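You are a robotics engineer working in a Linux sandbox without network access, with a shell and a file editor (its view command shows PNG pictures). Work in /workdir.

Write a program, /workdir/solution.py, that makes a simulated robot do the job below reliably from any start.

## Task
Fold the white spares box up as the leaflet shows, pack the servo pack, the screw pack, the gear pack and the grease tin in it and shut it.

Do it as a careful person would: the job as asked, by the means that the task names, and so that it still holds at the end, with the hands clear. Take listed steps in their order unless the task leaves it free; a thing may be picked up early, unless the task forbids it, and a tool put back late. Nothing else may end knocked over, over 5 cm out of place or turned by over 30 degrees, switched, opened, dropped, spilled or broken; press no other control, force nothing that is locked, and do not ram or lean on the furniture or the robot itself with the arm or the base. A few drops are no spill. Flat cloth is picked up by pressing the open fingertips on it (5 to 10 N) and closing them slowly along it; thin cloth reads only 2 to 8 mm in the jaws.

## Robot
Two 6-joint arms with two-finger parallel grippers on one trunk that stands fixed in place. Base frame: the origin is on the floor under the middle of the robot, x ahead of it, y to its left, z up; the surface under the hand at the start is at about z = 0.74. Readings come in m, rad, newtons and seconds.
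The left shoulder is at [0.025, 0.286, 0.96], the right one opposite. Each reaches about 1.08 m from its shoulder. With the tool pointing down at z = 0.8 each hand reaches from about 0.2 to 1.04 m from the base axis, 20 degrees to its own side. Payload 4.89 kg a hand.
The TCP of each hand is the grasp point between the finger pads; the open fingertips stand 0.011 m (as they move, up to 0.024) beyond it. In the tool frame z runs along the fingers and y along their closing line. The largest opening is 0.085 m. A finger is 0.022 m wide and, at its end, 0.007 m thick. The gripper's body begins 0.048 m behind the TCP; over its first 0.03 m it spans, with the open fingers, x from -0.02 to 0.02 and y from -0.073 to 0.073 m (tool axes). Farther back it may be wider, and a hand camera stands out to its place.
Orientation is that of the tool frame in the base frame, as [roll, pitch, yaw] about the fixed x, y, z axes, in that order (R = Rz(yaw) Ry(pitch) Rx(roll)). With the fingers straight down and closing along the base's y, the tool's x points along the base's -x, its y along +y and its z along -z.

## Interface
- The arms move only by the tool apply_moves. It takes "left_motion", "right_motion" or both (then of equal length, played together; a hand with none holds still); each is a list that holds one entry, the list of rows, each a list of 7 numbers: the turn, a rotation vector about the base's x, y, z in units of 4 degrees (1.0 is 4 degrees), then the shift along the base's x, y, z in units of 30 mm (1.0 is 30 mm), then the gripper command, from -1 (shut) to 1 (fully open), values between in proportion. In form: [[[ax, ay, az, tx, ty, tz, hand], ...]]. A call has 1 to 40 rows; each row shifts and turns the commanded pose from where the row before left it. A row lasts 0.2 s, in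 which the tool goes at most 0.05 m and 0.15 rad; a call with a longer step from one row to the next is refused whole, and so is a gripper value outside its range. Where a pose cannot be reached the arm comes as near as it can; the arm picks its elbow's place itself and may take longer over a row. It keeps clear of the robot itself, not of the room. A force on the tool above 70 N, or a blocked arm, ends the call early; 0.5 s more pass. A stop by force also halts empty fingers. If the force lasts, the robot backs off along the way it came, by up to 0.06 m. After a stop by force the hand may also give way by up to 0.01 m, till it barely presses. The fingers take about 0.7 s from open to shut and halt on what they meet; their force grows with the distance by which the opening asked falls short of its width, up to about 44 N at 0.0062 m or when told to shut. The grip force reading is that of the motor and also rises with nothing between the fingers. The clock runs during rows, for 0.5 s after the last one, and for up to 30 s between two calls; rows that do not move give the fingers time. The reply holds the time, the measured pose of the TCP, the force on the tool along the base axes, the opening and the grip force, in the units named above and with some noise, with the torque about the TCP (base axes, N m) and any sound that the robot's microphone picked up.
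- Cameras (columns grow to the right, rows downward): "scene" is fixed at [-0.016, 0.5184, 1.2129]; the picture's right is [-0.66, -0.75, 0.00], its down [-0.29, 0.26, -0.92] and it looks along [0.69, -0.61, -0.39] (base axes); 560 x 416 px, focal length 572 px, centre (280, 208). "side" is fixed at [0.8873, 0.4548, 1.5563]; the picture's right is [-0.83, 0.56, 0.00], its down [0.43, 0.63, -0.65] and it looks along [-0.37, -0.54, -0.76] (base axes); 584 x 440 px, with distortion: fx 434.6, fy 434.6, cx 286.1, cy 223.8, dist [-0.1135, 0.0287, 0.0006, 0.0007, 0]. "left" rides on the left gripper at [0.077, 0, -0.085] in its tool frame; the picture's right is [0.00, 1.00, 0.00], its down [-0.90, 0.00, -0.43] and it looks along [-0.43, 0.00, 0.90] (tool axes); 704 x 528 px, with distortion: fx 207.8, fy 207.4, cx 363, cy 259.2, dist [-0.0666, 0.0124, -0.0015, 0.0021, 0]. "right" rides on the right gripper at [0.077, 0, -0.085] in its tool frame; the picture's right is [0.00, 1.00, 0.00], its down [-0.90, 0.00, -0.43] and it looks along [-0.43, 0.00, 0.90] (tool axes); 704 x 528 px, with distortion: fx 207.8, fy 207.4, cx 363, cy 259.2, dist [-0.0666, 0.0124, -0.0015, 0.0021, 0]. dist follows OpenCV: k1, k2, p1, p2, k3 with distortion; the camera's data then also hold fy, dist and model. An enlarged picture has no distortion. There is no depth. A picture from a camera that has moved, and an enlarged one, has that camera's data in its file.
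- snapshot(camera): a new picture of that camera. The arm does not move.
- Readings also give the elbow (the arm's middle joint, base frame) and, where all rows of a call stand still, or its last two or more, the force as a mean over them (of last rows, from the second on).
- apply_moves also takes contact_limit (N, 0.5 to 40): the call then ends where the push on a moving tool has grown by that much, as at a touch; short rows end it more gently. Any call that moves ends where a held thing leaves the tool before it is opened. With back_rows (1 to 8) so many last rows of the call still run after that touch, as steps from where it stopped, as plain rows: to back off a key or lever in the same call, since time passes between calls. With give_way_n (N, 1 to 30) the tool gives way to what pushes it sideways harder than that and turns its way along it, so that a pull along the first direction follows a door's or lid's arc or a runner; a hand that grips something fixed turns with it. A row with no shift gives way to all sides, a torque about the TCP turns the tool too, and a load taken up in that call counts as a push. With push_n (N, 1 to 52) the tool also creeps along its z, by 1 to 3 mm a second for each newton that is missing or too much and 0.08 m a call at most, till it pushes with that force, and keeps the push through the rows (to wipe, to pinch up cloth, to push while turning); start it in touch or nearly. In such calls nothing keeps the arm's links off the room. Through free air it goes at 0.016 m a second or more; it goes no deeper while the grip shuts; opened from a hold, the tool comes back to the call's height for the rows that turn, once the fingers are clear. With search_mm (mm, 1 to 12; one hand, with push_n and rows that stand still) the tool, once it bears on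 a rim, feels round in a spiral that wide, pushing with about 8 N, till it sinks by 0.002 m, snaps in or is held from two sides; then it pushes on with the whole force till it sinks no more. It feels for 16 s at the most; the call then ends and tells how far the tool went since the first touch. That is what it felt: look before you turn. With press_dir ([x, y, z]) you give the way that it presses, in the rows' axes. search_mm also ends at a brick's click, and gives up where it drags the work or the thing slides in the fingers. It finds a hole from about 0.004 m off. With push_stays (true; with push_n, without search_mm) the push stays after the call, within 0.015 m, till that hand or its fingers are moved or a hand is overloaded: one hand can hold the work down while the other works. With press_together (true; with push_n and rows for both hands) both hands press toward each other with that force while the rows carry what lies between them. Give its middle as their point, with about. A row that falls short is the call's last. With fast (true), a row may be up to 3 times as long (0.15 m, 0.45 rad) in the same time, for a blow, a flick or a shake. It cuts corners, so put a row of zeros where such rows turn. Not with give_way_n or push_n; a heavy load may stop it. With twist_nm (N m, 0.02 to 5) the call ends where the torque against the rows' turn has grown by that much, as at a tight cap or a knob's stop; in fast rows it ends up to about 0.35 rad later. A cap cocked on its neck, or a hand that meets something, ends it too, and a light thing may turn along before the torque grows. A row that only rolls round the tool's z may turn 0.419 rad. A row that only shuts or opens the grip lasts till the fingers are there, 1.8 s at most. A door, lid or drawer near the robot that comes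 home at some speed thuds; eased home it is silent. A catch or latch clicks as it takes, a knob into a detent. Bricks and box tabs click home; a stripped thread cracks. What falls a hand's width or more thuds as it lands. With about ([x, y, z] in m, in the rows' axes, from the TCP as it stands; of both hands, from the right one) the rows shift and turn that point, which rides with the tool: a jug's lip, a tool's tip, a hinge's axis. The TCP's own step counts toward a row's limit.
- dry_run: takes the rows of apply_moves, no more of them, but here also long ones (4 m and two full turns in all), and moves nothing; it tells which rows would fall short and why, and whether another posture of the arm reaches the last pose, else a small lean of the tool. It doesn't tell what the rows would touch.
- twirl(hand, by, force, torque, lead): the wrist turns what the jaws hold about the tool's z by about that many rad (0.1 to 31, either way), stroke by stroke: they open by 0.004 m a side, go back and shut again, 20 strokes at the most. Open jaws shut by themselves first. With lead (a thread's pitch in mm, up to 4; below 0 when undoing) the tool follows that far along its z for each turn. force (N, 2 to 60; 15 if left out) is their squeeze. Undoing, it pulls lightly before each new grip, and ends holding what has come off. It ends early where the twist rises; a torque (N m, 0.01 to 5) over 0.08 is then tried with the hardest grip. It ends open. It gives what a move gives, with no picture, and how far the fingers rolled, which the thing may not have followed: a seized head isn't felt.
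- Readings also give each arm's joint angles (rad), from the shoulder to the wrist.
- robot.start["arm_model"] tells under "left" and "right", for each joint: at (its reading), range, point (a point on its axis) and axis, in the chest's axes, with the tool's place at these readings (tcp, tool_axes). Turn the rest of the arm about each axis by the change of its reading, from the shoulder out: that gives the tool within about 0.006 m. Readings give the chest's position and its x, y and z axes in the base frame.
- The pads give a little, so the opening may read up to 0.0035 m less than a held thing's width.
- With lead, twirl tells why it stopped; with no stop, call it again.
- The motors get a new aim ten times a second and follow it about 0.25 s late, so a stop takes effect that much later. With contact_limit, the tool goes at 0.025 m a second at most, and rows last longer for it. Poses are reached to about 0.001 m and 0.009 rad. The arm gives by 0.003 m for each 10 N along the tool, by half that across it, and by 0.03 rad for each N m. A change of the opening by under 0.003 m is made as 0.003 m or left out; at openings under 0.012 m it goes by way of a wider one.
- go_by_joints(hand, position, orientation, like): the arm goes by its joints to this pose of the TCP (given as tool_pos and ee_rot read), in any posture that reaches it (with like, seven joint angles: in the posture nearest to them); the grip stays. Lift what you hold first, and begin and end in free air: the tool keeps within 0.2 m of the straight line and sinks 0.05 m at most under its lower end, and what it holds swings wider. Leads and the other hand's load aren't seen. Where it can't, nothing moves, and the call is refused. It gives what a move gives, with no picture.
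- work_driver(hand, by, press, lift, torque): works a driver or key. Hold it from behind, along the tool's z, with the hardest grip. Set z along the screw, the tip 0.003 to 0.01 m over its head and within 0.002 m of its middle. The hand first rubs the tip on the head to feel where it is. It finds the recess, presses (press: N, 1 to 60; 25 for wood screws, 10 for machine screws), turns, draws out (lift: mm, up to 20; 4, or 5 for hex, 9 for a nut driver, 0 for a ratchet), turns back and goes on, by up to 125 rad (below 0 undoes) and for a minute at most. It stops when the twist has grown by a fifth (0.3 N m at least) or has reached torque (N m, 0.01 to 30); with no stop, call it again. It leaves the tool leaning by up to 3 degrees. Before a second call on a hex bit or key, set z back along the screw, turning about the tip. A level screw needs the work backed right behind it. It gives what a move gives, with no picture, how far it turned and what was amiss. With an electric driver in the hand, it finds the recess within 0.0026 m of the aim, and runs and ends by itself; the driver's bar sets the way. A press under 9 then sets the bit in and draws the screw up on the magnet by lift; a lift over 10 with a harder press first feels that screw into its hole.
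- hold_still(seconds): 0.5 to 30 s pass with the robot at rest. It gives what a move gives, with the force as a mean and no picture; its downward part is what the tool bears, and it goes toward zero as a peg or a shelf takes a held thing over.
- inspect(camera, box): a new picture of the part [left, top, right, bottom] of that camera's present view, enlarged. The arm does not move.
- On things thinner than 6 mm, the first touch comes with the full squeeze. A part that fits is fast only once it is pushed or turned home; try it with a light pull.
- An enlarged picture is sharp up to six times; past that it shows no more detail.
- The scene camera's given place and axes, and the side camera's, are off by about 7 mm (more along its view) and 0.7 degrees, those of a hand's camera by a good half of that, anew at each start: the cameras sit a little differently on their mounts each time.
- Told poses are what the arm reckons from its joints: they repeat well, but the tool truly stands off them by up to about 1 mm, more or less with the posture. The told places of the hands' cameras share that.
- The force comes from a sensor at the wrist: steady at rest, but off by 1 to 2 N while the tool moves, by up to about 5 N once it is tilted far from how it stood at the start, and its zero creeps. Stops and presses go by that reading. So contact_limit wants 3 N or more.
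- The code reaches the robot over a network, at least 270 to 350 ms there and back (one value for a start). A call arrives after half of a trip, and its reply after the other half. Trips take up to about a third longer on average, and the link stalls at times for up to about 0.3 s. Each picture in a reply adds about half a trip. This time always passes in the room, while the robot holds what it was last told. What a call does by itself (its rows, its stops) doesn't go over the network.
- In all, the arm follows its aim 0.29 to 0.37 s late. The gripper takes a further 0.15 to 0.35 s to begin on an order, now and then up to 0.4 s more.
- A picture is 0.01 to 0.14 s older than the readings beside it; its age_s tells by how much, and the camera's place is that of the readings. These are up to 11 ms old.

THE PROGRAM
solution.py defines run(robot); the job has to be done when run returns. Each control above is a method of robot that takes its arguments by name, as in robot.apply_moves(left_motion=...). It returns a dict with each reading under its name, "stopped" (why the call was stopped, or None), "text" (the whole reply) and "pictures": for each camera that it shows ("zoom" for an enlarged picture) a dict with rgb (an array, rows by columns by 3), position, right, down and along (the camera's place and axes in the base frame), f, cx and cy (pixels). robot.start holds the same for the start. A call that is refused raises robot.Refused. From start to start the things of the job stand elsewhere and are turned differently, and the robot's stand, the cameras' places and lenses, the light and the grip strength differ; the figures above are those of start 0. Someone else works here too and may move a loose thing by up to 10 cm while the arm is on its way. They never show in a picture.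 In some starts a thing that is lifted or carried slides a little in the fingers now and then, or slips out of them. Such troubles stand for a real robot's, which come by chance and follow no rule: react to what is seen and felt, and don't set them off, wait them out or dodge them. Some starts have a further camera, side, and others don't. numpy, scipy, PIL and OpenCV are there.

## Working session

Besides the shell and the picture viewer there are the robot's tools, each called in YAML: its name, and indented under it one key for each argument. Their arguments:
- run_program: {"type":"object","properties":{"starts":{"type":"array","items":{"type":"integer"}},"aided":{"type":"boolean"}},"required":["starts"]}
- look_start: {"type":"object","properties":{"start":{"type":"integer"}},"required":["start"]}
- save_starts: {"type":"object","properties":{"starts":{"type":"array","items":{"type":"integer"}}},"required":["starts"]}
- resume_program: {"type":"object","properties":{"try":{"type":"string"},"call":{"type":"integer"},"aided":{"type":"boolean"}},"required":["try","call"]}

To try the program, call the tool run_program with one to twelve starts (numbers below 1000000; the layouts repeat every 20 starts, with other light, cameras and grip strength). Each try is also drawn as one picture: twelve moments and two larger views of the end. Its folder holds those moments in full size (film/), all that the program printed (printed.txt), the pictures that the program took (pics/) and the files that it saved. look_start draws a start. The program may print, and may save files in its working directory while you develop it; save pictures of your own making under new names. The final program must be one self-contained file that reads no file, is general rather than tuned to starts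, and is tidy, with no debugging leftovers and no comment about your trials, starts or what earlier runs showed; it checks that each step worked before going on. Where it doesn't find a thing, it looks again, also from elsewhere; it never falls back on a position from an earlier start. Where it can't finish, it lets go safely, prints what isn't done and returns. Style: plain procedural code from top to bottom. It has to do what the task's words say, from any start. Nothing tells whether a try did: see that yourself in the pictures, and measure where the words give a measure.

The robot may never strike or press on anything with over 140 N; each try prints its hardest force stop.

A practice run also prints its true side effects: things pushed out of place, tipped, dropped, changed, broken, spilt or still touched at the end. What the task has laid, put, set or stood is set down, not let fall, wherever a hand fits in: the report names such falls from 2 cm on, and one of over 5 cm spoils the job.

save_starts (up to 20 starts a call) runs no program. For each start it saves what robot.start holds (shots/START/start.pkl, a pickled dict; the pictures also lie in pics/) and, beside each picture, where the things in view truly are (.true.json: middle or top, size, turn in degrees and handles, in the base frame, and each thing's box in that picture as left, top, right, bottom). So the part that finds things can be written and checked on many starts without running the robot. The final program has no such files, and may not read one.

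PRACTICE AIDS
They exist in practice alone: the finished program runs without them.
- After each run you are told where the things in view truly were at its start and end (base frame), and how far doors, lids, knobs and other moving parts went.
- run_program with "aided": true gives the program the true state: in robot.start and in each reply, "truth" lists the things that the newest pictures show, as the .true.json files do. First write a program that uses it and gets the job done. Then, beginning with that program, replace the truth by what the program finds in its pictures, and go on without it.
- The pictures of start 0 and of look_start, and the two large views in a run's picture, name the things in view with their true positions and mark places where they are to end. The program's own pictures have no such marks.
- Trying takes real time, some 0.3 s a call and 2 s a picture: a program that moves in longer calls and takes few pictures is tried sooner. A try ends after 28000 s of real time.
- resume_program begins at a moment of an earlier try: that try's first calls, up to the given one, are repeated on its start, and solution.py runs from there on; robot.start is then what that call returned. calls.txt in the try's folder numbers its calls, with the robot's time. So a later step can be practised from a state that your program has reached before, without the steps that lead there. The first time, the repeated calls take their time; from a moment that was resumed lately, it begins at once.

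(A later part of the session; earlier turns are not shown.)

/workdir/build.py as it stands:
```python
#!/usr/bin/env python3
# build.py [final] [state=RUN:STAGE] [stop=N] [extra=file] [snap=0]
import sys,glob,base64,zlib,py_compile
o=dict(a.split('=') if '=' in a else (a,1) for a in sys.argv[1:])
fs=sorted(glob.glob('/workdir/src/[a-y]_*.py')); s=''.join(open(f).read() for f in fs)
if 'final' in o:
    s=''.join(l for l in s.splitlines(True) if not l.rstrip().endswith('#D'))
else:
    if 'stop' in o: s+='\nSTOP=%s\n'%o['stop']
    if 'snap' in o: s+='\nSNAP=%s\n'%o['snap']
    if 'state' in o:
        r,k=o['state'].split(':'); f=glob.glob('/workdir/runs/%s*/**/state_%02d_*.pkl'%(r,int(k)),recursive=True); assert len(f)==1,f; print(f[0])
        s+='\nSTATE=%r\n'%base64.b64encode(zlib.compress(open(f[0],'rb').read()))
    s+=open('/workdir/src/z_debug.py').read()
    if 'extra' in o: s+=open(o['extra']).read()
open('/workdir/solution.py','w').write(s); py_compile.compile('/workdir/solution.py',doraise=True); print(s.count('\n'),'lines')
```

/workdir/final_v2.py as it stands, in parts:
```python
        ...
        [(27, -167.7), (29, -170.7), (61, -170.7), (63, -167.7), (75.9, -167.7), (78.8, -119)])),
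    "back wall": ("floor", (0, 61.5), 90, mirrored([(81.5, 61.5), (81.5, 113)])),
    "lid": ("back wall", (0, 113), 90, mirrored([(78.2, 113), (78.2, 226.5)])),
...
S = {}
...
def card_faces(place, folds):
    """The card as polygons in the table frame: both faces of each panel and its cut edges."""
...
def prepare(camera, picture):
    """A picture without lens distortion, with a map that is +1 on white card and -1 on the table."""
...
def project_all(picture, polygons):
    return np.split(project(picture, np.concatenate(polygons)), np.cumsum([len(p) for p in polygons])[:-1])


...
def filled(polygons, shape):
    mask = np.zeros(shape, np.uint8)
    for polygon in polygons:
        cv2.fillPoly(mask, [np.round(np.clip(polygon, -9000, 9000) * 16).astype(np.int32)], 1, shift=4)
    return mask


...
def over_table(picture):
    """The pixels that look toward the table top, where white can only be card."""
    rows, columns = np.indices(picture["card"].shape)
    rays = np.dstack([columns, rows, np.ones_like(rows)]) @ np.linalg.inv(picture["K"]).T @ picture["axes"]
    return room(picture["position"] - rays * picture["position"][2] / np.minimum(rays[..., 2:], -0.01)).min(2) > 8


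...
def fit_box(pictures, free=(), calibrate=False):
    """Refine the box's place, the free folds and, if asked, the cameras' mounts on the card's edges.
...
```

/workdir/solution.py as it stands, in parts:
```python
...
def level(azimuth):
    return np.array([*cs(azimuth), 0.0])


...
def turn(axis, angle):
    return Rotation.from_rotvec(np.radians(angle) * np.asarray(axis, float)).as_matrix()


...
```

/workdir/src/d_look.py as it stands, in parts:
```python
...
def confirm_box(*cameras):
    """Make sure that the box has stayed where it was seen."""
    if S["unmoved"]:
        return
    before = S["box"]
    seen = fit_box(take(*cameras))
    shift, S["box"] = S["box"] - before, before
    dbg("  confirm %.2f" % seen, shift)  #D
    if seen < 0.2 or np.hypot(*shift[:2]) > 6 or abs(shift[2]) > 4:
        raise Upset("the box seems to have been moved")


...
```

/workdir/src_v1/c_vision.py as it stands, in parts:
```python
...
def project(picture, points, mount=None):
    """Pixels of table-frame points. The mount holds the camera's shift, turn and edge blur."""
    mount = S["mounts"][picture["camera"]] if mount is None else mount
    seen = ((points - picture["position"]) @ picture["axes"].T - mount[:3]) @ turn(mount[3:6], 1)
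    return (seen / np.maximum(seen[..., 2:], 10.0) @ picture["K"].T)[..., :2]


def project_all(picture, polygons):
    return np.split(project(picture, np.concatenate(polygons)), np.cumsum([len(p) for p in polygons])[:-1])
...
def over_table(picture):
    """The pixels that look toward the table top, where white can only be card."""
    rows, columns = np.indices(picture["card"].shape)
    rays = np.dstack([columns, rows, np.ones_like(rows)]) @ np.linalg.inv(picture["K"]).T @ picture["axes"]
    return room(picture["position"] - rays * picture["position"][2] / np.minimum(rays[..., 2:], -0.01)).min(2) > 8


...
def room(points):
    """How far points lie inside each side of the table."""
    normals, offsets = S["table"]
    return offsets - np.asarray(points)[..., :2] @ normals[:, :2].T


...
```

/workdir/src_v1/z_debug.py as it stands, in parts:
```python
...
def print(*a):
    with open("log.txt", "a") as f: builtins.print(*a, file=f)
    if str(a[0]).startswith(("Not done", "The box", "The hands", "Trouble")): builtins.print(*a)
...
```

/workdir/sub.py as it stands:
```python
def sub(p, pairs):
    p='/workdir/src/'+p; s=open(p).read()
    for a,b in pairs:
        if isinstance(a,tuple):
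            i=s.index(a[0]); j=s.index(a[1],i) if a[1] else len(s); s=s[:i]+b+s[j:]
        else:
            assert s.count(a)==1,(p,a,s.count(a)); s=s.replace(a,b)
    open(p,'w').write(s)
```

```bash
cd /workdir && cat > t6.py <<'E'
import pickle,json,glob,sys,numpy as np,cv2
from PIL import Image
import final_v2 as P
r='runs/069_start125'
k,st,d=pickle.load(open(r+'/state_18_311.pkl','rb')); P.S.update(st); S=P.S
print(S['table'])
def load(f):
    j=json.load(open(f.replace('.png','.json'))); j['rgb']=np.array(Image.open(f).convert('RGB')); return P.prepare(f.split('_')[-1][:-4],j)
S['folds']={**dict.fromkeys(P.PANELS, 90.0), "floor": 0, "back wall": 88, "lid": 92}
pics=[load(r+'/pics/414_left.png'),load(r+'/pics/415_right.png')]
print(P.fit_box(pics))
out=[]
for p in pics:
    covered = P.filled(P.project_all(p, P.card_faces(S["box"], S["folds"])), p["card"].shape)
    away = cv2.distanceTransform(1 - covered, cv2.DIST_L2, 5)
    band=(away > 6) & (away < 16); ov=P.over_table(p)
    im=np.clip(p['rgb']*220,0,255).astype(np.uint8)
    im[band&ov&(p['card']>0.4)]=(255,0,0)
    e=cv2.Canny(ov.astype(np.uint8)*255,50,100)>0; im[e]=(0,255,0)
    e=cv2.Canny(band.astype(np.uint8)*255,50,100)>0; im[e]=(0,0,255)
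    out.append(im[:330])
Image.fromarray(np.hstack(out)).save('m.png')
E
python3 t6.py
```

```text
(array([[ 0.9998477 , -0.01745241,  0.        ],
       [ 0.01745241,  0.9998477 ,  0.        ],
       [-0.9998477 ,  0.01745241,  0.        ],
       [-0.01745241, -0.9998477 ,  0.        ]]), array([ 950.05222064,  428.28760689, -455.05222064,  303.71239311]))
0.6307339449541285
```

View /workdir/m.png

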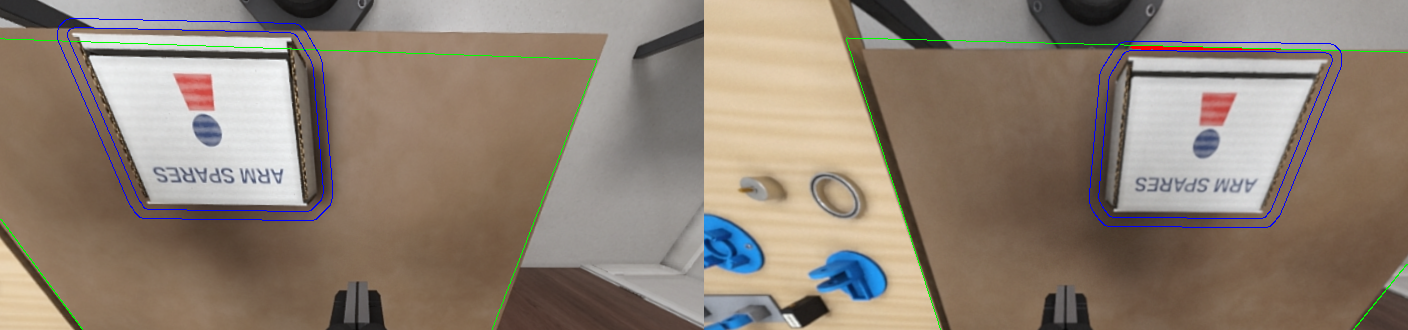

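```bash
cd /workdir && cat >> t6.py <<'E'
np.set_printoptions(precision=2,suppress=True)
print(S['mounts'],S['box'])
for p in pics:
    print(p['position'],p['K'].ravel(),p['axes'].ravel())
    pts=np.array([[x,y,0.] for y in (-300,40,400) for x in (440,455,463,470)])
    print(P.project(p,pts).ravel())
print(open(r+'/pics/414_left.json').read()); print(open(r+'/pics/415_right.json').read())
E
python3 t6.py
```

```text
(array([[ 0.9998477 , -0.01745241,  0.        ],
       [ 0.01745241,  0.9998477 ,  0.        ],
       [-0.9998477 ,  0.01745241,  0.        ],
       [-0.01745241, -0.9998477 ,  0.        ]]), array([ 950.05222064,  428.28760689, -455.05222064,  303.71239311]))
0.6307339449541285
{'left': array([ 2.86,  1.02,  1.93, -0.25,  0.35,  0.52, -0.11]), 'right': array([  1.03,  -1.82, -11.13,  -0.  ,   0.07,   0.07,  -0.12]), 'scene': array([ 1.35, 11.16,  4.07,  0.16, -0.17, -0.1 , -0.56])} [543.14  43.47 -90.58]
[563.  178.2 274.8] [207.8   0.  363.    0.  207.4 259.2   0.    0.    1. ] [-0.01  1.    0.    0.9   0.01  0.43  0.43  0.   -0.9 ]
[-174.92    2.8  -156.74   25.97 -147.54   37.7  -139.76   47.62  206.35
    6.86  211.52   29.49  214.13   40.95  216.35   50.66  595.27   11.
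  587.63   33.08  583.76   44.27  580.47   53.76]
[563.1 -90.8 272.3] [207.8   0.  363.    0.  207.4 259.2   0.    0.    1. ] [-0.    1.   -0.    0.9   0.    0.43  0.43  0.   -0.9 ]
[147.38  27.09 154.06  47.69 157.45  58.16 160.34  67.04 495.21  27.73
 491.1   48.25 489.02  58.68 487.25  67.54 861.38  28.41 845.99  48.84
 838.17  59.24 831.53  68.06]
{"position": [0.563, 0.1782, 1.0148], "right": [-0.0086, 1.0, 0.0004], "down": [0.9014, 0.0075, 0.4327], "along": [0.4327, 0.0041, -0.9015], "f": 207.8, "cx": 363.0, "cy": 259.2, "fy": 207.4, "dist": [-0.0666, 0.0124, -0.0015, 0.0021, 0], "model": "radial", "age_s": 0.034}
{"position": [0.5631, -0.0908, 1.0123], "right": [-0.0014, 1.0, -0.0001], "down": [0.9014, 0.0012, 0.4331], "along": [0.4331, 0.0005, -0.9014], "f": 207.8, "cx": 363.0, "cy": 259.2, "fy": 207.4, "dist": [-0.0666, 0.0124, -0.0015, 0.0021, 0], "model": "radial", "age_s": 0.042}
```

```bash
cd /workdir && python3 - <<'E'
from sub import sub
sub('c_vision.py',[('''    rows, columns = np.indices(picture["card"].shape)
    rays = np.dstack([columns, rows, np.ones_like(rows)]) @ np.linalg.inv(picture["K"]).T @ picture["axes"]
    return room(picture["position"] - rays * picture["position"][2] / np.minimum(rays[..., 2:], -0.01)).min(2) > 8
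''','''    mount = S["mounts"][picture["camera"]]
    eye, axes = picture["position"] + mount[:3] @ picture["axes"], turn(mount[3:6], -1) @ picture["axes"]
    rows, columns = np.indices(picture["card"].shape)
    rays = np.dstack([columns, rows, np.ones_like(rows)]) @ np.linalg.inv(picture["K"]).T @ axes
    return room(eye - rays * eye[2] / np.minimum(rays[..., 2:], -0.01)).min(2) > 10
''')])
E
./build.py final && cp solution.py final_v2.py && python3 t6.py >/dev/null
grep -h "MOVED" runs/06[0-9]_start*/log.txt | awk '{print $2,$3}' | sort | uniq -c
cat > t7.py <<'E'
import pickle,json,glob,sys,numpy as np,cv2
from PIL import Image
import final_v2 as P
S=P.S
np.set_printoptions(precision=1,suppress=True)
def load(f):
    j=json.load(open(f.replace('.png','.json'))); j['rgb']=np.array(Image.open(f).convert('RGB')); return P.prepare(f.split('_')[-1][:-4],j)
rng=np.random.default_rng(0)
for r in sorted(glob.glob('runs/067_start*'))+['runs/069_start125']:
    k,st,d=pickle.load(open(glob.glob(r+'/state_18_*.pkl')[0],'rb')); S.update(st)
    fs=sorted(glob.glob(r+'/pics/*_left.png')+glob.glob(r+'/pics/*_right.png'),key=lambda f:int(f.split('/')[-1].split('_')[0]))
    # the confirm pair: the last left picture with a 35 degree lean before the cover picture
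    idx=[i for i,f in enumerate(fs[:-1]) if f.endswith('left.png') and fs[i+1].endswith('right.png') and abs(json.load(open(fs[i+1].replace('.png','.json')))['along'][1])>0.3]
    i=idx[-1]; pics=[load(fs[i]),load(fs[i+1])]
    b=S['box'].copy(); f0=dict(S['folds']); out=[]
    for dist in (0,8,15,15,25,25,40,60,90):
        S['box']=b+dist*P.level(rng.uniform(0,360)); s0=S['box'].copy(); S['folds']=dict(f0)
        seen=P.fit_box(pics); sh=S['box']-s0
        out.append('%d:%.2f/%.0f/%.0f'%(dist,seen,np.hypot(*sh[:2]),abs(sh[2])))
    print(r[-5:],' '.join(out))
Image.fromarray(np.hstack([np.clip(p['rgb']*220,0,255).astype(np.uint8) for p in pics])).save('m_left.png')
E
python3 t7.py
```

```text
1603 lines
      1 gear pack
      1 screw pack
art40 0:0.28/4/0 8:0.27/8/0 15:0.28/11/0 15:0.28/11/0 25:0.27/25/2 25:0.27/23/0 40:0.06/7/9 60:0.10/8/0 90:0.02/5/1
art42 0:0.27/5/0 8:0.25/10/1 15:0.26/12/0 15:0.26/16/0 25:0.25/21/0 25:0.07/5/2 40:0.07/16/0 60:0.03/16/13 90:0.02/7/1
art43 0:0.34/4/0 8:0.23/5/0 15:0.33/12/0 15:0.33/11/0 25:0.23/24/0 25:0.22/22/0 40:0.06/29/0 60:0.01/14/16 90:0.06/6/2
art44 0:0.20/5/0 8:0.22/10/0 15:0.22/15/0 15:0.23/17/0 25:0.23/20/0 25:0.25/21/0 40:0.06/4/0 60:0.07/17/2 90:0.03/31/19
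art47 0:0.34/3/0 8:0.35/7/0 15:0.35/13/0 15:0.22/10/0 25:0.20/18/0 25:0.24/21/0 40:0.02/10/2 60:0.02/25/13 90:0.04/15/2
art51 0:0.38/2/0 8:0.37/7/1 15:0.20/13/1 15:0.34/13/1 25:0.38/25/1 25:0.37/26/1 40:0.10/10/0 60:0.07/20/2 90:0.04/21/6
art52 0:0.32/2/0 8:0.32/6/0 15:0.31/16/0 15:0.31/16/0 25:0.32/23/0 25:0.15/19/0 40:0.02/10/8 60:0.06/24/0 90:0.04/22/7
art55 0:0.30/3/0 8:0.31/7/0 15:0.30/18/0 15:0.30/13/0 25:0.30/24/0 25:0.30/25/0 40:0.05/15/3 60:0.01/8/4 90:0.02/15/4
art57 0:0.31/3/0 8:0.31/6/0 15:0.21/6/0 15:0.21/6/0 25:0.21/21/0 25:0.30/23/0 40:0.30/39/1 60:0.10/18/0 90:0.05/6/2
art58 0:0.28/5/0 8:0.22/6/0 15:0.26/18/0 15:0.22/5/0 25:0.12/22/0 25:0.18/24/1 40:0.28/38/0 60:0.05/17/0 90:0.04/13/4
rt125 0:0.17/2/1 8:0.17/8/1 15:0.22/11/0 15:0.26/15/1 25:0.27/23/1 25:0.18/24/0 40:0.11/32/1 60:0.10/12/1 90:0.03/17/6
```

View /workdir/m.png

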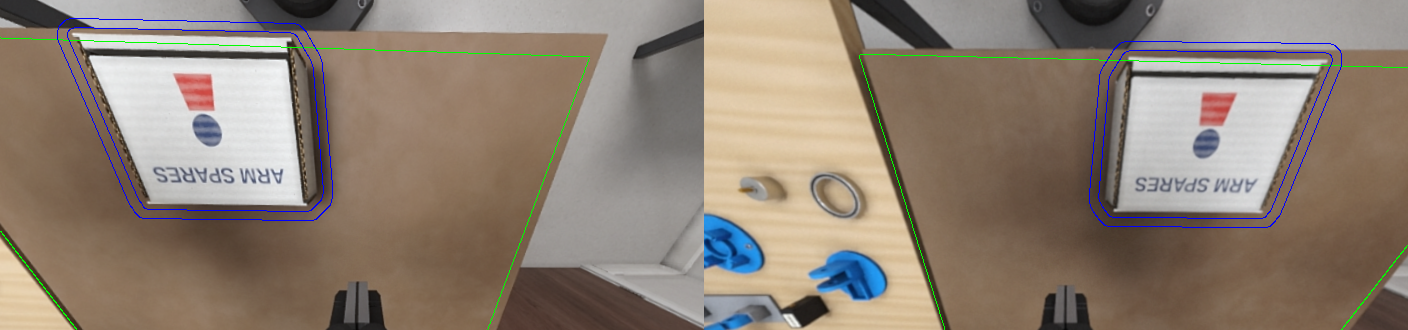

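View /workdir/m_left.png

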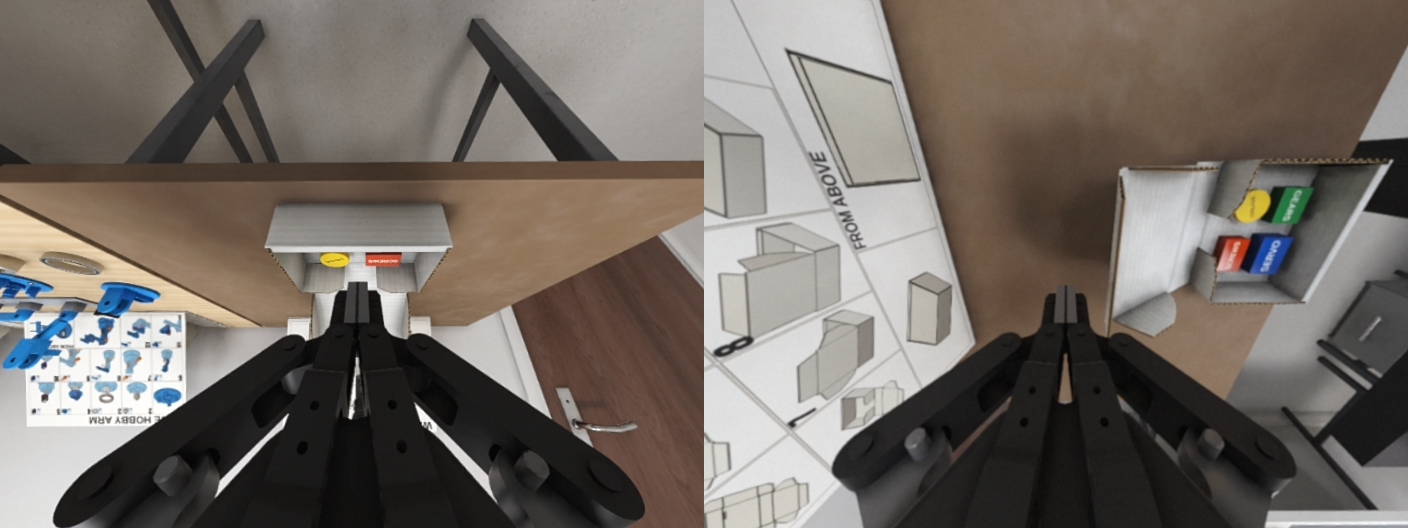

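```bash
cd /workdir && python3 - <<'E'
from sub import sub
sub('d_look.py',[('if seen < 0.2 or np.hypot(*shift[:2]) > 6 or','if seen < 0.13 or np.hypot(*shift[:2]) > 7 or')])
E
./build.py final && cp solution.py final_v2.py && grep -c "dbg\|#D\|STATE" solution.py
```

```text
1603 lines
0
```

run_program:
  starts: [130,131,132,133,134,135,136,137,138,139]

```text
start 130: the program ran to its end; ended at 911 s after 320 calls; force stops 0; side effects: none; picture: runs/070_start130/film.png
truly, at the start (base frame, m): white spares box middle [0.631, -0.005, 0.741], turned -80.0 degrees; servo pack middle [0.577, 0.193, 0.75], turned -155.0 degrees; white spares box inside top [0.633, -0.004, 0.743], turned -80.0 degrees; screw pack middle [0.559, -0.297, 0.748], turned -46.0 degrees; gear pack middle [0.661, 0.198, 0.748], turned 17.0 degrees; grease tin middle [0.714, -0.187, 0.748], turned 173.0 degrees; ring bearing middle [0.6, -0.435, 0.745], turned -90.0 degrees; turntable middle [0.72, -0.465, 0.766], turned -90.0 degrees; base motor middle [0.59, -0.52, 0.755], turned -90.0 degrees; white spares box left front ear middle [0.527, 0.086, 0.741], turned to -0.0 degrees (shut 90.0, open 0.0); white spares box left side middle [0.613, 0.101, 0.741], turned to -0.0 degrees (shut 90.0, open 0.0); white spares box right side middle [0.649, -0.11, 0.741], turned to -0.0 degrees (shut 90.0, open 0.0); white spares box right front ear middle [0.563, -0.125, 0.741], turned to -0.0 degrees (shut 90.0, open 0.0); large servo middle [0.775, -0.555, 0.76], turned -90.0 degrees; white spares box right back ear middle [0.735, -0.095, 0.741], turned to 0.0 degrees (shut 90.0, open 0.0); white spares box left back ear middle [0.699, 0.115, 0.741], turned to 0.0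 degrees (shut 90.0, open 0.0)
truly, at the end (base frame, m): white spares box middle [0.542, 0.049, 0.741], turned -89.0 degrees; servo pack middle [0.519, 0.079, 0.753], turned -88.0 degrees; white spares box inside top [0.544, 0.049, 0.743], turned -89.0 degrees; screw pack middle [0.564, 0.079, 0.751], turned -89.0 degrees; gear pack middle [0.521, 0.016, 0.751], turned 91.0 degrees; grease tin middle [0.565, 0.015, 0.751], turned 173.0 degrees; white spares box left back ear middle [0.6, 0.103, 0.767], turned to 89.5 degrees (shut 90.0, open 0.0); white spares box right lid wing middle [0.548, -0.029, 0.774], turned to 88.3 degrees (shut 90.0, open 0.0); white spares box left lid wing middle [0.545, 0.126, 0.774], turned to 88.4 degrees (shut 90.0, open 0.0); white spares box right side middle [0.544, -0.033, 0.767], turned to 89.2 degrees (shut 90.0, open 0.0); white spares box left side middle [0.541, 0.13, 0.767], turned to 89.2 degrees (shut 90.0, open 0.0); white spares box lid middle [0.549, 0.049, 0.793], turned to 92.2 degrees (shut 90.0, open 0.0); white spares box back wall middle [0.605, 0.05, 0.767], turned to 87.5 degrees (shut 90.0, open 0.0); white spares box right front ear middle [0.485, -0.005, 0.767], turned to 89.6 degrees (shut 90.0, open 0.0); white spares box left front ear middle [0.483, 0.1, 0.767], turned to 89.6 degrees (shut 90.0, open 0.0); white spares box wall top middle [0.484, 0.048, 0.793], turned to 86.2 degrees (shut 90.0, open 0.0)
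truly, parts that move: white spares box left front ear turns from 90 (shut) to 0 (open) degrees: -0 at the start, -36.4 to 152.4 on the way, 89.6 at the end; white spares box left side turns from 90 (shut) to 0 (open) degrees: -0 at the start, -0 to 150.4 on the way, 89.2 at the end; white spares box right side turns from 90 (shut) to 0 (open) degrees: -0 at the start, -0 to 152.2 on the way, 89.2 at the end; white spares box right front ear turns from 90 (shut) to 0 (open) degrees: -0 at the start, -43.5 to 152.1 on the way, 89.6 at the end; white spares box right back ear turns from 90 (shut) to 0 (open) degrees: 0 at the start, -43.8 to 152.2 on the way, 89.5 at the end; white spares box left back ear turns from 90 (shut) to 0 (open) degrees: 0 at the start, -36.9 to 151.4 on the way, 89.5 at the end; white spares box front wall turns from 90 (shut) to 0 (open) degrees: -0 at the start, -0 to 90.5 on the way, 89.4 at the end; white spares box wall top turns from 90 (shut) to 0 (open) degrees: -0 at the start, -0.7 to 87.4 on the way, 86.2 at the end
The box is folded, packed and shut.

start 131: the program ran to its end; ended at 921 s after 323 calls; force stops 0; side effects: none; picture: runs/070_start131/film.png
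truly, at the start (base frame, m): white spares box middle [0.584, -0.014, 0.741], turned 121.0 degrees; servo pack middle [0.561, 0.268, 0.75], turned -46.0 degrees; white spares box inside top [0.583, -0.015, 0.743], turned 121.0 degrees; screw pack middle [0.747, -0.224, 0.748], turned -37.0 degrees; gear pack middle [0.786, 0.215, 0.748], turned -106.0 degrees; grease tin middle [0.641, -0.219, 0.748], turned -144.0 degrees; white spares box left side middle [0.639, -0.106, 0.741], turned to -0.0 degrees (shut 90.0, open 0.0); white spares box left back ear middle [0.565, -0.15, 0.741], turned to 0.0 degrees (shut 90.0, open 0.0); white spares box right front ear middle [0.604, 0.123, 0.741], turned to -0.0 degrees (shut 90.0, open 0.0); white spares box left front ear middle [0.714, -0.06, 0.741], turned to -0.0 degrees (shut 90.0, open 0.0); turntable middle [0.67, -0.515, 0.766], turned -90.0 degrees; white spares box left lid wing middle [0.486, -0.185, 0.741], turned to 0.0 degrees (shut 90.0, open 0.0); ring bearing middle [0.55, -0.485, 0.745], turned -90.0 degrees; white spares box inner wall middle [0.708, 0.061, 0.741], turned to -0.0 degrees (shut 90.0, open 0.0); white spares box wall top middle [0.683, 0.046, 0.741], turned to -0.0 degrees (shut 90.0, open 0.0); white spares box front wall middle [0.659, 0.031, 0.741], turned to -0.0 degrees (shut 90.0, open 0.0)
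truly, at the end (base frame, m): white spares box middle [0.527, 0.055, 0.741], turned -90.0 degrees; servo pack middle [0.506, 0.087, 0.753], turned -89.0 degrees; white spares box inside top [0.529, 0.055, 0.743], turned -90.0 degrees; screw pack middle [0.549, 0.086, 0.751], turned -90.0 degrees; gear pack middle [0.506, 0.021, 0.751], turned -90.0 degrees; grease tin middle [0.551, 0.022, 0.751], turned -153.0 degrees; white spares box left back ear middle [0.586, 0.108, 0.767], turned to 89.5 degrees (shut 90.0, open 0.0); white spares box right back ear middle [0.586, 0.002, 0.767], turned to 89.5 degrees (shut 90.0, open 0.0); white spares box right lid wing middle [0.531, -0.022, 0.774], turned to 88.8 degrees (shut 90.0, open 0.0); white spares box left lid wing middle [0.531, 0.132, 0.774], turned to 88.5 degrees (shut 90.0, open 0.0); white spares box right side middle [0.527, -0.027, 0.767], turned to 89.2 degrees (shut 90.0, open 0.0); white spares box left side middle [0.527, 0.137, 0.767], turned to 89.2 degrees (shut 90.0, open 0.0); white spares box lid middle [0.534, 0.055, 0.793], turned to 92.3 degrees (shut 90.0, open 0.0); white spares box back wall middle [0.59, 0.055, 0.767], turned to 87.5 degrees (shut 90.0, open 0.0); white spares box right front ear middle [0.469, 0.002, 0.767], turned to 89.6 degrees (shut 90.0, open 0.0); white spares box left front ear middle [0.469, 0.107, 0.767], turned to 89.6 degrees (shut 90.0, open 0.0)
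truly, parts that move: white spares box left side turns from 90 (shut) to 0 (open) degrees: -0 at the start, -0 to 152.5 on the way, 89.2 at the end; white spares box left back ear turns from 90 (shut) to 0 (open) degrees: 0 at the start, -45 to 152.6 on the way, 89.5 at the end; white spares box right front ear turns from 90 (shut) to 0 (open) degrees: -0 at the start, -33.8 to 150.4 on the way, 89.6 at the end; white spares box left front ear turns from 90 (shut) to 0 (open) degrees: -0 at the start, -44.6 to 153.4 on the way, 89.6 at the end; white spares box left lid wing turns from 90 (shut) to 0 (open) degrees: 0 at the start, 0 to 119 on the way, 88.5 at the end; white spares box inner wall turns from 90 (shut) to 0 (open) degrees: -0 at the start, -1.3 to 110 on the way, 92.6 at the end; white spares box wall top turns from 90 (shut) to 0 (open) degrees: -0 at the start, -0.8 to 87.6 on the way, 86.6 at the end; white spares box front wall turns from 90 (shut) to 0 (open) degrees: -0 at the start, -0.3 to 90.5 on the way, 89.4 at the end
The box is folded, packed and shut.

start 132: the program ran to its end; ended at 945 s after 344 calls; force stops 0; side effects: none; picture: runs/070_start132/film.png
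truly, at the start (base frame, m): white spares box middle [0.565, -0.032, 0.741], turned -62.0 degrees; servo pack middle [0.353, 0.095, 0.75], turned 30.0 degrees; white spares box inside top [0.567, -0.031, 0.743], turned -62.0 degrees; screw pack middle [0.938, -0.072, 0.748], turned 132.0 degrees; gear pack middle [0.604, 0.177, 0.748], turned -83.0 degrees; grease tin middle [0.677, -0.278, 0.748], turned 51.0 degrees; white spares box right front ear middle [0.537, -0.167, 0.741], turned to -0.0 degrees (shut 90.0, open 0.0); white spares box right side middle [0.615, -0.127, 0.741], turned to -0.0 degrees (shut 90.0, open 0.0); box leaflet middle [0.858, 0.23, 0.883], turned -46.0 degrees; white spares box left lid wing middle [0.673, 0.133, 0.741], turned to 0.0 degrees (shut 90.0, open 0.0); white spares box front wall middle [0.488, -0.072, 0.741], turned to -0.0 degrees (shut 90.0, open 0.0); white spares box wall top middle [0.462, -0.086, 0.741], turned to -0.0 degrees (shut 90.0, open 0.0); white spares box left back ear middle [0.593, 0.103, 0.741], turned to 0.0 degrees (shut 90.0, open 0.0); white spares box inner wall middle [0.437, -0.099, 0.741], turned to -0.0 degrees (shut 90.0, open 0.0); white spares box right back ear middle [0.692, -0.086, 0.741], turned to 0.0 degrees (shut 90.0, open 0.0); white spares box lid middle [0.715, 0.047, 0.741], turned to -0.0 degrees (shut 90.0, open 0.0)
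truly, at the end (base frame, m): white spares box middle [0.523, 0.035, 0.741], turned -92.0 degrees; servo pack middle [0.501, 0.065, 0.753], turned 88.0 degrees; white spares box inside top [0.524, 0.035, 0.743], turned -92.0 degrees; screw pack middle [0.549, 0.064, 0.751], turned 88.0 degrees; gear pack middle [0.5, 0.001, 0.751], turned -92.0 degrees; grease tin middle [0.543, 0.002, 0.751], turned 50.0 degrees; white spares box right back ear middle [0.579, -0.02, 0.767], turned to 89.5 degrees (shut 90.0, open 0.0); white spares box left back ear middle [0.583, 0.087, 0.767], turned to 89.5 degrees (shut 90.0, open 0.0); white spares box left lid wing middle [0.529, 0.113, 0.774], turned to 88.7 degrees (shut 90.0, open 0.0); white spares box right lid wing middle [0.524, -0.042, 0.774], turned to 88.5 degrees (shut 90.0, open 0.0); white spares box left side middle [0.525, 0.117, 0.767], turned to 89.2 degrees (shut 90.0, open 0.0); white spares box right side middle [0.52, -0.046, 0.767], turned to 89.2 degrees (shut 90.0, open 0.0); white spares box lid middle [0.53, 0.035, 0.793], turned to 92.0 degrees (shut 90.0, open 0.0); white spares box back wall middle [0.585, 0.033, 0.767], turned to 87.5 degrees (shut 90.0, open 0.0); white spares box left front ear middle [0.466, 0.09, 0.767], turned to 89.6 degrees (shut 90.0, open 0.0); white spares box right front ear middle [0.463, -0.015, 0.767], turned to 89.6 degrees (shut 90.0, open 0.0)
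truly, parts that move: white spares box right front ear turns from 90 (shut) to 0 (open) degrees: -0 at the start, -46.6 to 152.6 on the way, 89.6 at the end; white spares box right side turns from 90 (shut) to 0 (open) degrees: -0 at the start, -0 to 153 on the way, 89.2 at the end; white spares box left lid wing turns from 90 (shut) to 0 (open) degrees: 0 at the start, 0 to 121.6 on the way, 88.7 at the end; white spares box front wall turns from 90 (shut) to 0 (open) degrees: -0 at the start, -0.1 to 90.6 on the way, 89.4 at the end; white spares box wall top turns from 90 (shut) to 0 (open) degrees: -0 at the start, -0 to 86.7 on the way, 84.9 at the end; white spares box left back ear turns from 90 (shut) to 0 (open) degrees: 0 at the start, -43 to 150.9 on the way, 89.5 at the end; white spares box inner wall turns from 90 (shut) to 0 (open) degrees: -0 at the start, -0 to 131.4 on the way, 94.2 at the end; white spares box right back ear turns from 90 (shut) to 0 (open) degrees: 0 at the start, -47 to 153.4 on the way, 89.5 at the end
Trouble: the screw pack has slipped from the fingers.
The box is folded, packed and shut.

start 133: the program ran to its end; ended at 876 s after 305 calls; force stops 0; side effects: none; picture: runs/070_start133/film.png
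truly, at the start (base frame, m): white spares box middle [0.594, -0.001, 0.741], turned -74.0 degrees; servo pack middle [0.587, 0.229, 0.75], turned -20.0 degrees; white spares box inside top [0.596, 0.0, 0.743], turned -74.0 degrees; screw pack middle [0.496, -0.221, 0.748], turned 167.0 degrees; gear pack middle [0.77, 0.227, 0.748], turned -52.0 degrees; grease tin middle [0.619, -0.23, 0.748], turned -100.0 degrees; white spares box left side middle [0.565, 0.102, 0.741], turned to -0.0 degrees (shut 90.0, open 0.0); white spares box left front ear middle [0.481, 0.078, 0.741], turned to -0.0 degrees (shut 90.0, open 0.0); white spares box left back ear middle [0.648, 0.126, 0.741], turned to 0.0 degrees (shut 90.0, open 0.0); turntable middle [0.67, -0.515, 0.766], turned -90.0 degrees; white spares box left lid wing middle [0.733, 0.139, 0.741], turned to 0.0 degrees (shut 90.0, open 0.0); white spares box front wall middle [0.511, -0.025, 0.741], turned to -0.0 degrees (shut 90.0, open 0.0); white spares box back wall middle [0.678, 0.024, 0.741], turned to -0.0 degrees (shut 90.0, open 0.0); white spares box wall top middle [0.483, -0.033, 0.741], turned to -0.0 degrees (shut 90.0, open 0.0); ring bearing middle [0.55, -0.485, 0.745], turned -90.0 degrees; white spares box inner wall middle [0.456, -0.041, 0.741], turned to -0.0 degrees (shut 90.0, open 0.0)
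truly, at the end (base frame, m): white spares box middle [0.523, 0.049, 0.741], turned -91.0 degrees; servo pack middle [0.501, 0.082, 0.753], turned 88.0 degrees; white spares box inside top [0.525, 0.049, 0.743], turned -91.0 degrees; screw pack middle [0.548, 0.079, 0.751], turned 88.0 degrees; gear pack middle [0.5, 0.017, 0.751], turned -92.0 degrees; grease tin middle [0.544, 0.014, 0.751], turned -97.0 degrees; white spares box right back ear middle [0.58, -0.005, 0.767], turned to 89.4 degrees (shut 90.0, open 0.0); white spares box left back ear middle [0.583, 0.101, 0.767], turned to 89.4 degrees (shut 90.0, open 0.0); white spares box left lid wing middle [0.529, 0.127, 0.774], turned to 89.0 degrees (shut 90.0, open 0.0); white spares box right lid wing middle [0.526, -0.028, 0.774], turned to 88.2 degrees (shut 90.0, open 0.0); white spares box left side middle [0.525, 0.131, 0.767], turned to 89.6 degrees (shut 90.0, open 0.0); white spares box right side middle [0.521, -0.032, 0.767], turned to 89.3 degrees (shut 90.0, open 0.0); white spares box lid middle [0.53, 0.049, 0.793], turned to 92.4 degrees (shut 90.0, open 0.0); white spares box back wall middle [0.586, 0.048, 0.767], turned to 87.5 degrees (shut 90.0, open 0.0); white spares box left front ear middle [0.466, 0.103, 0.767], turned to 89.6 degrees (shut 90.0, open 0.0); white spares box right front ear middle [0.464, -0.002, 0.767], turned to 89.6 degrees (shut 90.0, open 0.0)
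truly, parts that move: white spares box left side turns from 90 (shut) to 0 (open) degrees: -0 at the start, -0 to 151.3 on the way, 89.6 at the end; white spares box left front ear turns from 90 (shut) to 0 (open) degrees: -0 at the start, -39.9 to 153.2 on the way, 89.6 at the end; white spares box left back ear turns from 90 (shut) to 0 (open) degrees: 0 at the start, -40.3 to 152.4 on the way, 89.4 at the end; white spares box left lid wing turns from 90 (shut) to 0 (open) degrees: 0 at the start, 0 to 122 on the way, 89 at the end; white spares box front wall turns from 90 (shut) to 0 (open) degrees: -0 at the start, -0 to 90.4 on the way, 89.4 at the end; white spares box back wall turns from 90 (shut) to 0 (open) degrees: -0 at the start, -0.6 to 90.5 on the way, 87.5 at the end; white spares box wall top turns from 90 (shut) to 0 (open) degrees: -0 at the start, -0.3 to 89.4 on the way, 89.1 at the end; white spares box inner wall turns from 90 (shut) to 0 (open) degrees: -0 at the start, -0.8 to 110.3 on the way, 90.1 at the end
The box is folded, packed and shut.

start 134: the program ran to its end; ended at 901 s after 322 calls; force stops 0; side effects: none; picture: runs/070_start134/film.png
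truly, at the start (base frame, m): white spares box middle [0.522, -0.01, 0.741], turned -100.0 degrees; servo pack middle [0.729, 0.175, 0.75], turned -23.0 degrees; white spares box inside top [0.524, -0.01, 0.743], turned -100.0 degrees; screw pack middle [0.396, -0.176, 0.748], turned -82.0 degrees; gear pack middle [0.625, 0.203, 0.748], turned 49.0 degrees; grease tin middle [0.613, -0.224, 0.748], turned 167.0 degrees; turntable middle [0.62, -0.465, 0.766], turned -90.0 degrees; ring bearing middle [0.5, -0.435, 0.745], turned -90.0 degrees; large servo middle [0.675, -0.555, 0.76], turned -90.0 degrees; white spares box right lid wing middle [0.675, -0.134, 0.741], turned to 0.0 degrees (shut 90.0, open 0.0); white spares box right back ear middle [0.589, -0.13, 0.741], turned to 0.0 degrees (shut 90.0, open 0.0); base motor middle [0.49, -0.52, 0.755], turned -90.0 degrees; white spares box left back ear middle [0.626, 0.081, 0.741], turned to 0.0 degrees (shut 90.0, open 0.0); white spares box right side middle [0.503, -0.115, 0.741], turned to -0.0 degrees (shut 90.0, open 0.0); white spares box left side middle [0.541, 0.096, 0.741], turned to -0.0 degrees (shut 90.0, open 0.0); white spares box left lid wing middle [0.708, 0.055, 0.741], turned to 0.0 degrees (shut 90.0, open 0.0)
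truly, at the end (base frame, m): white spares box middle [0.524, 0.045, 0.741], turned -90.0 degrees; servo pack middle [0.502, 0.076, 0.753], turned 91.0 degrees; white spares box inside top [0.526, 0.045, 0.743], turned -90.0 degrees; screw pack middle [0.548, 0.076, 0.751], turned -90.0 degrees; gear pack middle [0.504, 0.012, 0.751], turned 90.0 degrees; grease tin middle [0.546, 0.013, 0.751], turned 168.0 degrees; white spares box left back ear middle [0.582, 0.098, 0.767], turned to 89.5 degrees (shut 90.0, open 0.0); white spares box right back ear middle [0.583, -0.008, 0.767], turned to 89.5 degrees (shut 90.0, open 0.0); white spares box right lid wing middle [0.528, -0.033, 0.774], turned to 88.3 degrees (shut 90.0, open 0.0); white spares box left lid wing middle [0.528, 0.122, 0.774], turned to 88.3 degrees (shut 90.0, open 0.0); white spares box right side middle [0.524, -0.037, 0.767], turned to 89.2 degrees (shut 90.0, open 0.0); white spares box left side middle [0.523, 0.127, 0.767], turned to 89.2 degrees (shut 90.0, open 0.0); white spares box lid middle [0.531, 0.045, 0.793], turned to 92.2 degrees (shut 90.0, open 0.0); white spares box back wall middle [0.587, 0.045, 0.767], turned to 87.5 degrees (shut 90.0, open 0.0); white spares box right front ear middle [0.466, -0.008, 0.767], turned to 89.6 degrees (shut 90.0, open 0.0); white spares box left front ear middle [0.465, 0.097, 0.767], turned to 89.6 degrees (shut 90.0, open 0.0)
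truly, parts that move: white spares box right lid wing turns from 90 (shut) to 0 (open) degrees: 0 at the start, 0 to 119.8 on the way, 88.3 at the end; white spares box right back ear turns from 90 (shut) to 0 (open) degrees: 0 at the start, -42.2 to 151.4 on the way, 89.5 at the end; white spares box left back ear turns from 90 (shut) to 0 (open) degrees: 0 at the start, -42.2 to 152.7 on the way, 89.5 at the end; white spares box right side turns from 90 (shut) to 0 (open) degrees: -0 at the start, -0 to 151.8 on the way, 89.2 at the end; white spares box left side turns from 90 (shut) to 0 (open) degrees: -0 at the start, -0 to 151.7 on the way, 89.2 at the end; white spares box left lid wing turns from 90 (shut) to 0 (open) degrees: 0 at the start, 0 to 117.4 on the way, 88.3 at the end; white spares box left front ear turns from 90 (shut) to 0 (open) degrees: -0 at the start, -41.8 to 153.2 on the way, 89.6 at the end; white spares box back wall turns from 90 (shut) to 0 (open) degrees: -0 at the start, -0.8 to 90.5 on the way, 87.5 at the end
The box is folded, packed and shut.

start 135: the program ran to its end; ended at 952 s after 332 calls; force stops 0; side effects: none; picture: runs/070_start135/film.png
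truly, at the start (base frame, m): white spares box middle [0.622, -0.037, 0.741], turned -58.0 degrees; servo pack middle [0.447, 0.124, 0.75], turned 81.0 degrees; white spares box inside top [0.623, -0.036, 0.743], turned -58.0 degrees; screw pack middle [0.82, -0.202, 0.748], turned -120.0 degrees; gear pack middle [0.64, 0.171, 0.748], turned 144.0 degrees; grease tin middle [0.899, -0.06, 0.748], turned -143.0 degrees; white spares box right front ear middle [0.604, -0.174, 0.741], turned to -0.0 degrees (shut 90.0, open 0.0); white spares box inner wall middle [0.499, -0.113, 0.741], turned to -0.0 degrees (shut 90.0, open 0.0); white spares box wall top middle [0.523, -0.098, 0.741], turned to -0.0 degrees (shut 90.0, open 0.0); white spares box front wall middle [0.548, -0.083, 0.741], turned to -0.0 degrees (shut 90.0, open 0.0); white spares box right side middle [0.678, -0.128, 0.741], turned to -0.0 degrees (shut 90.0, open 0.0); white spares box left back ear middle [0.639, 0.1, 0.741], turned to 0.0 degrees (shut 90.0, open 0.0); white spares box left side middle [0.565, 0.055, 0.741], turned to -0.0 degrees (shut 90.0, open 0.0); white spares box left lid wing middle [0.718, 0.135, 0.741], turned to 0.0 degrees (shut 90.0, open 0.0); box leaflet middle [0.852, 0.23, 0.883], turned -45.0 degrees; white spares box left front ear middle [0.491, 0.008, 0.741], turned to -0.0 degrees (shut 90.0, open 0.0)
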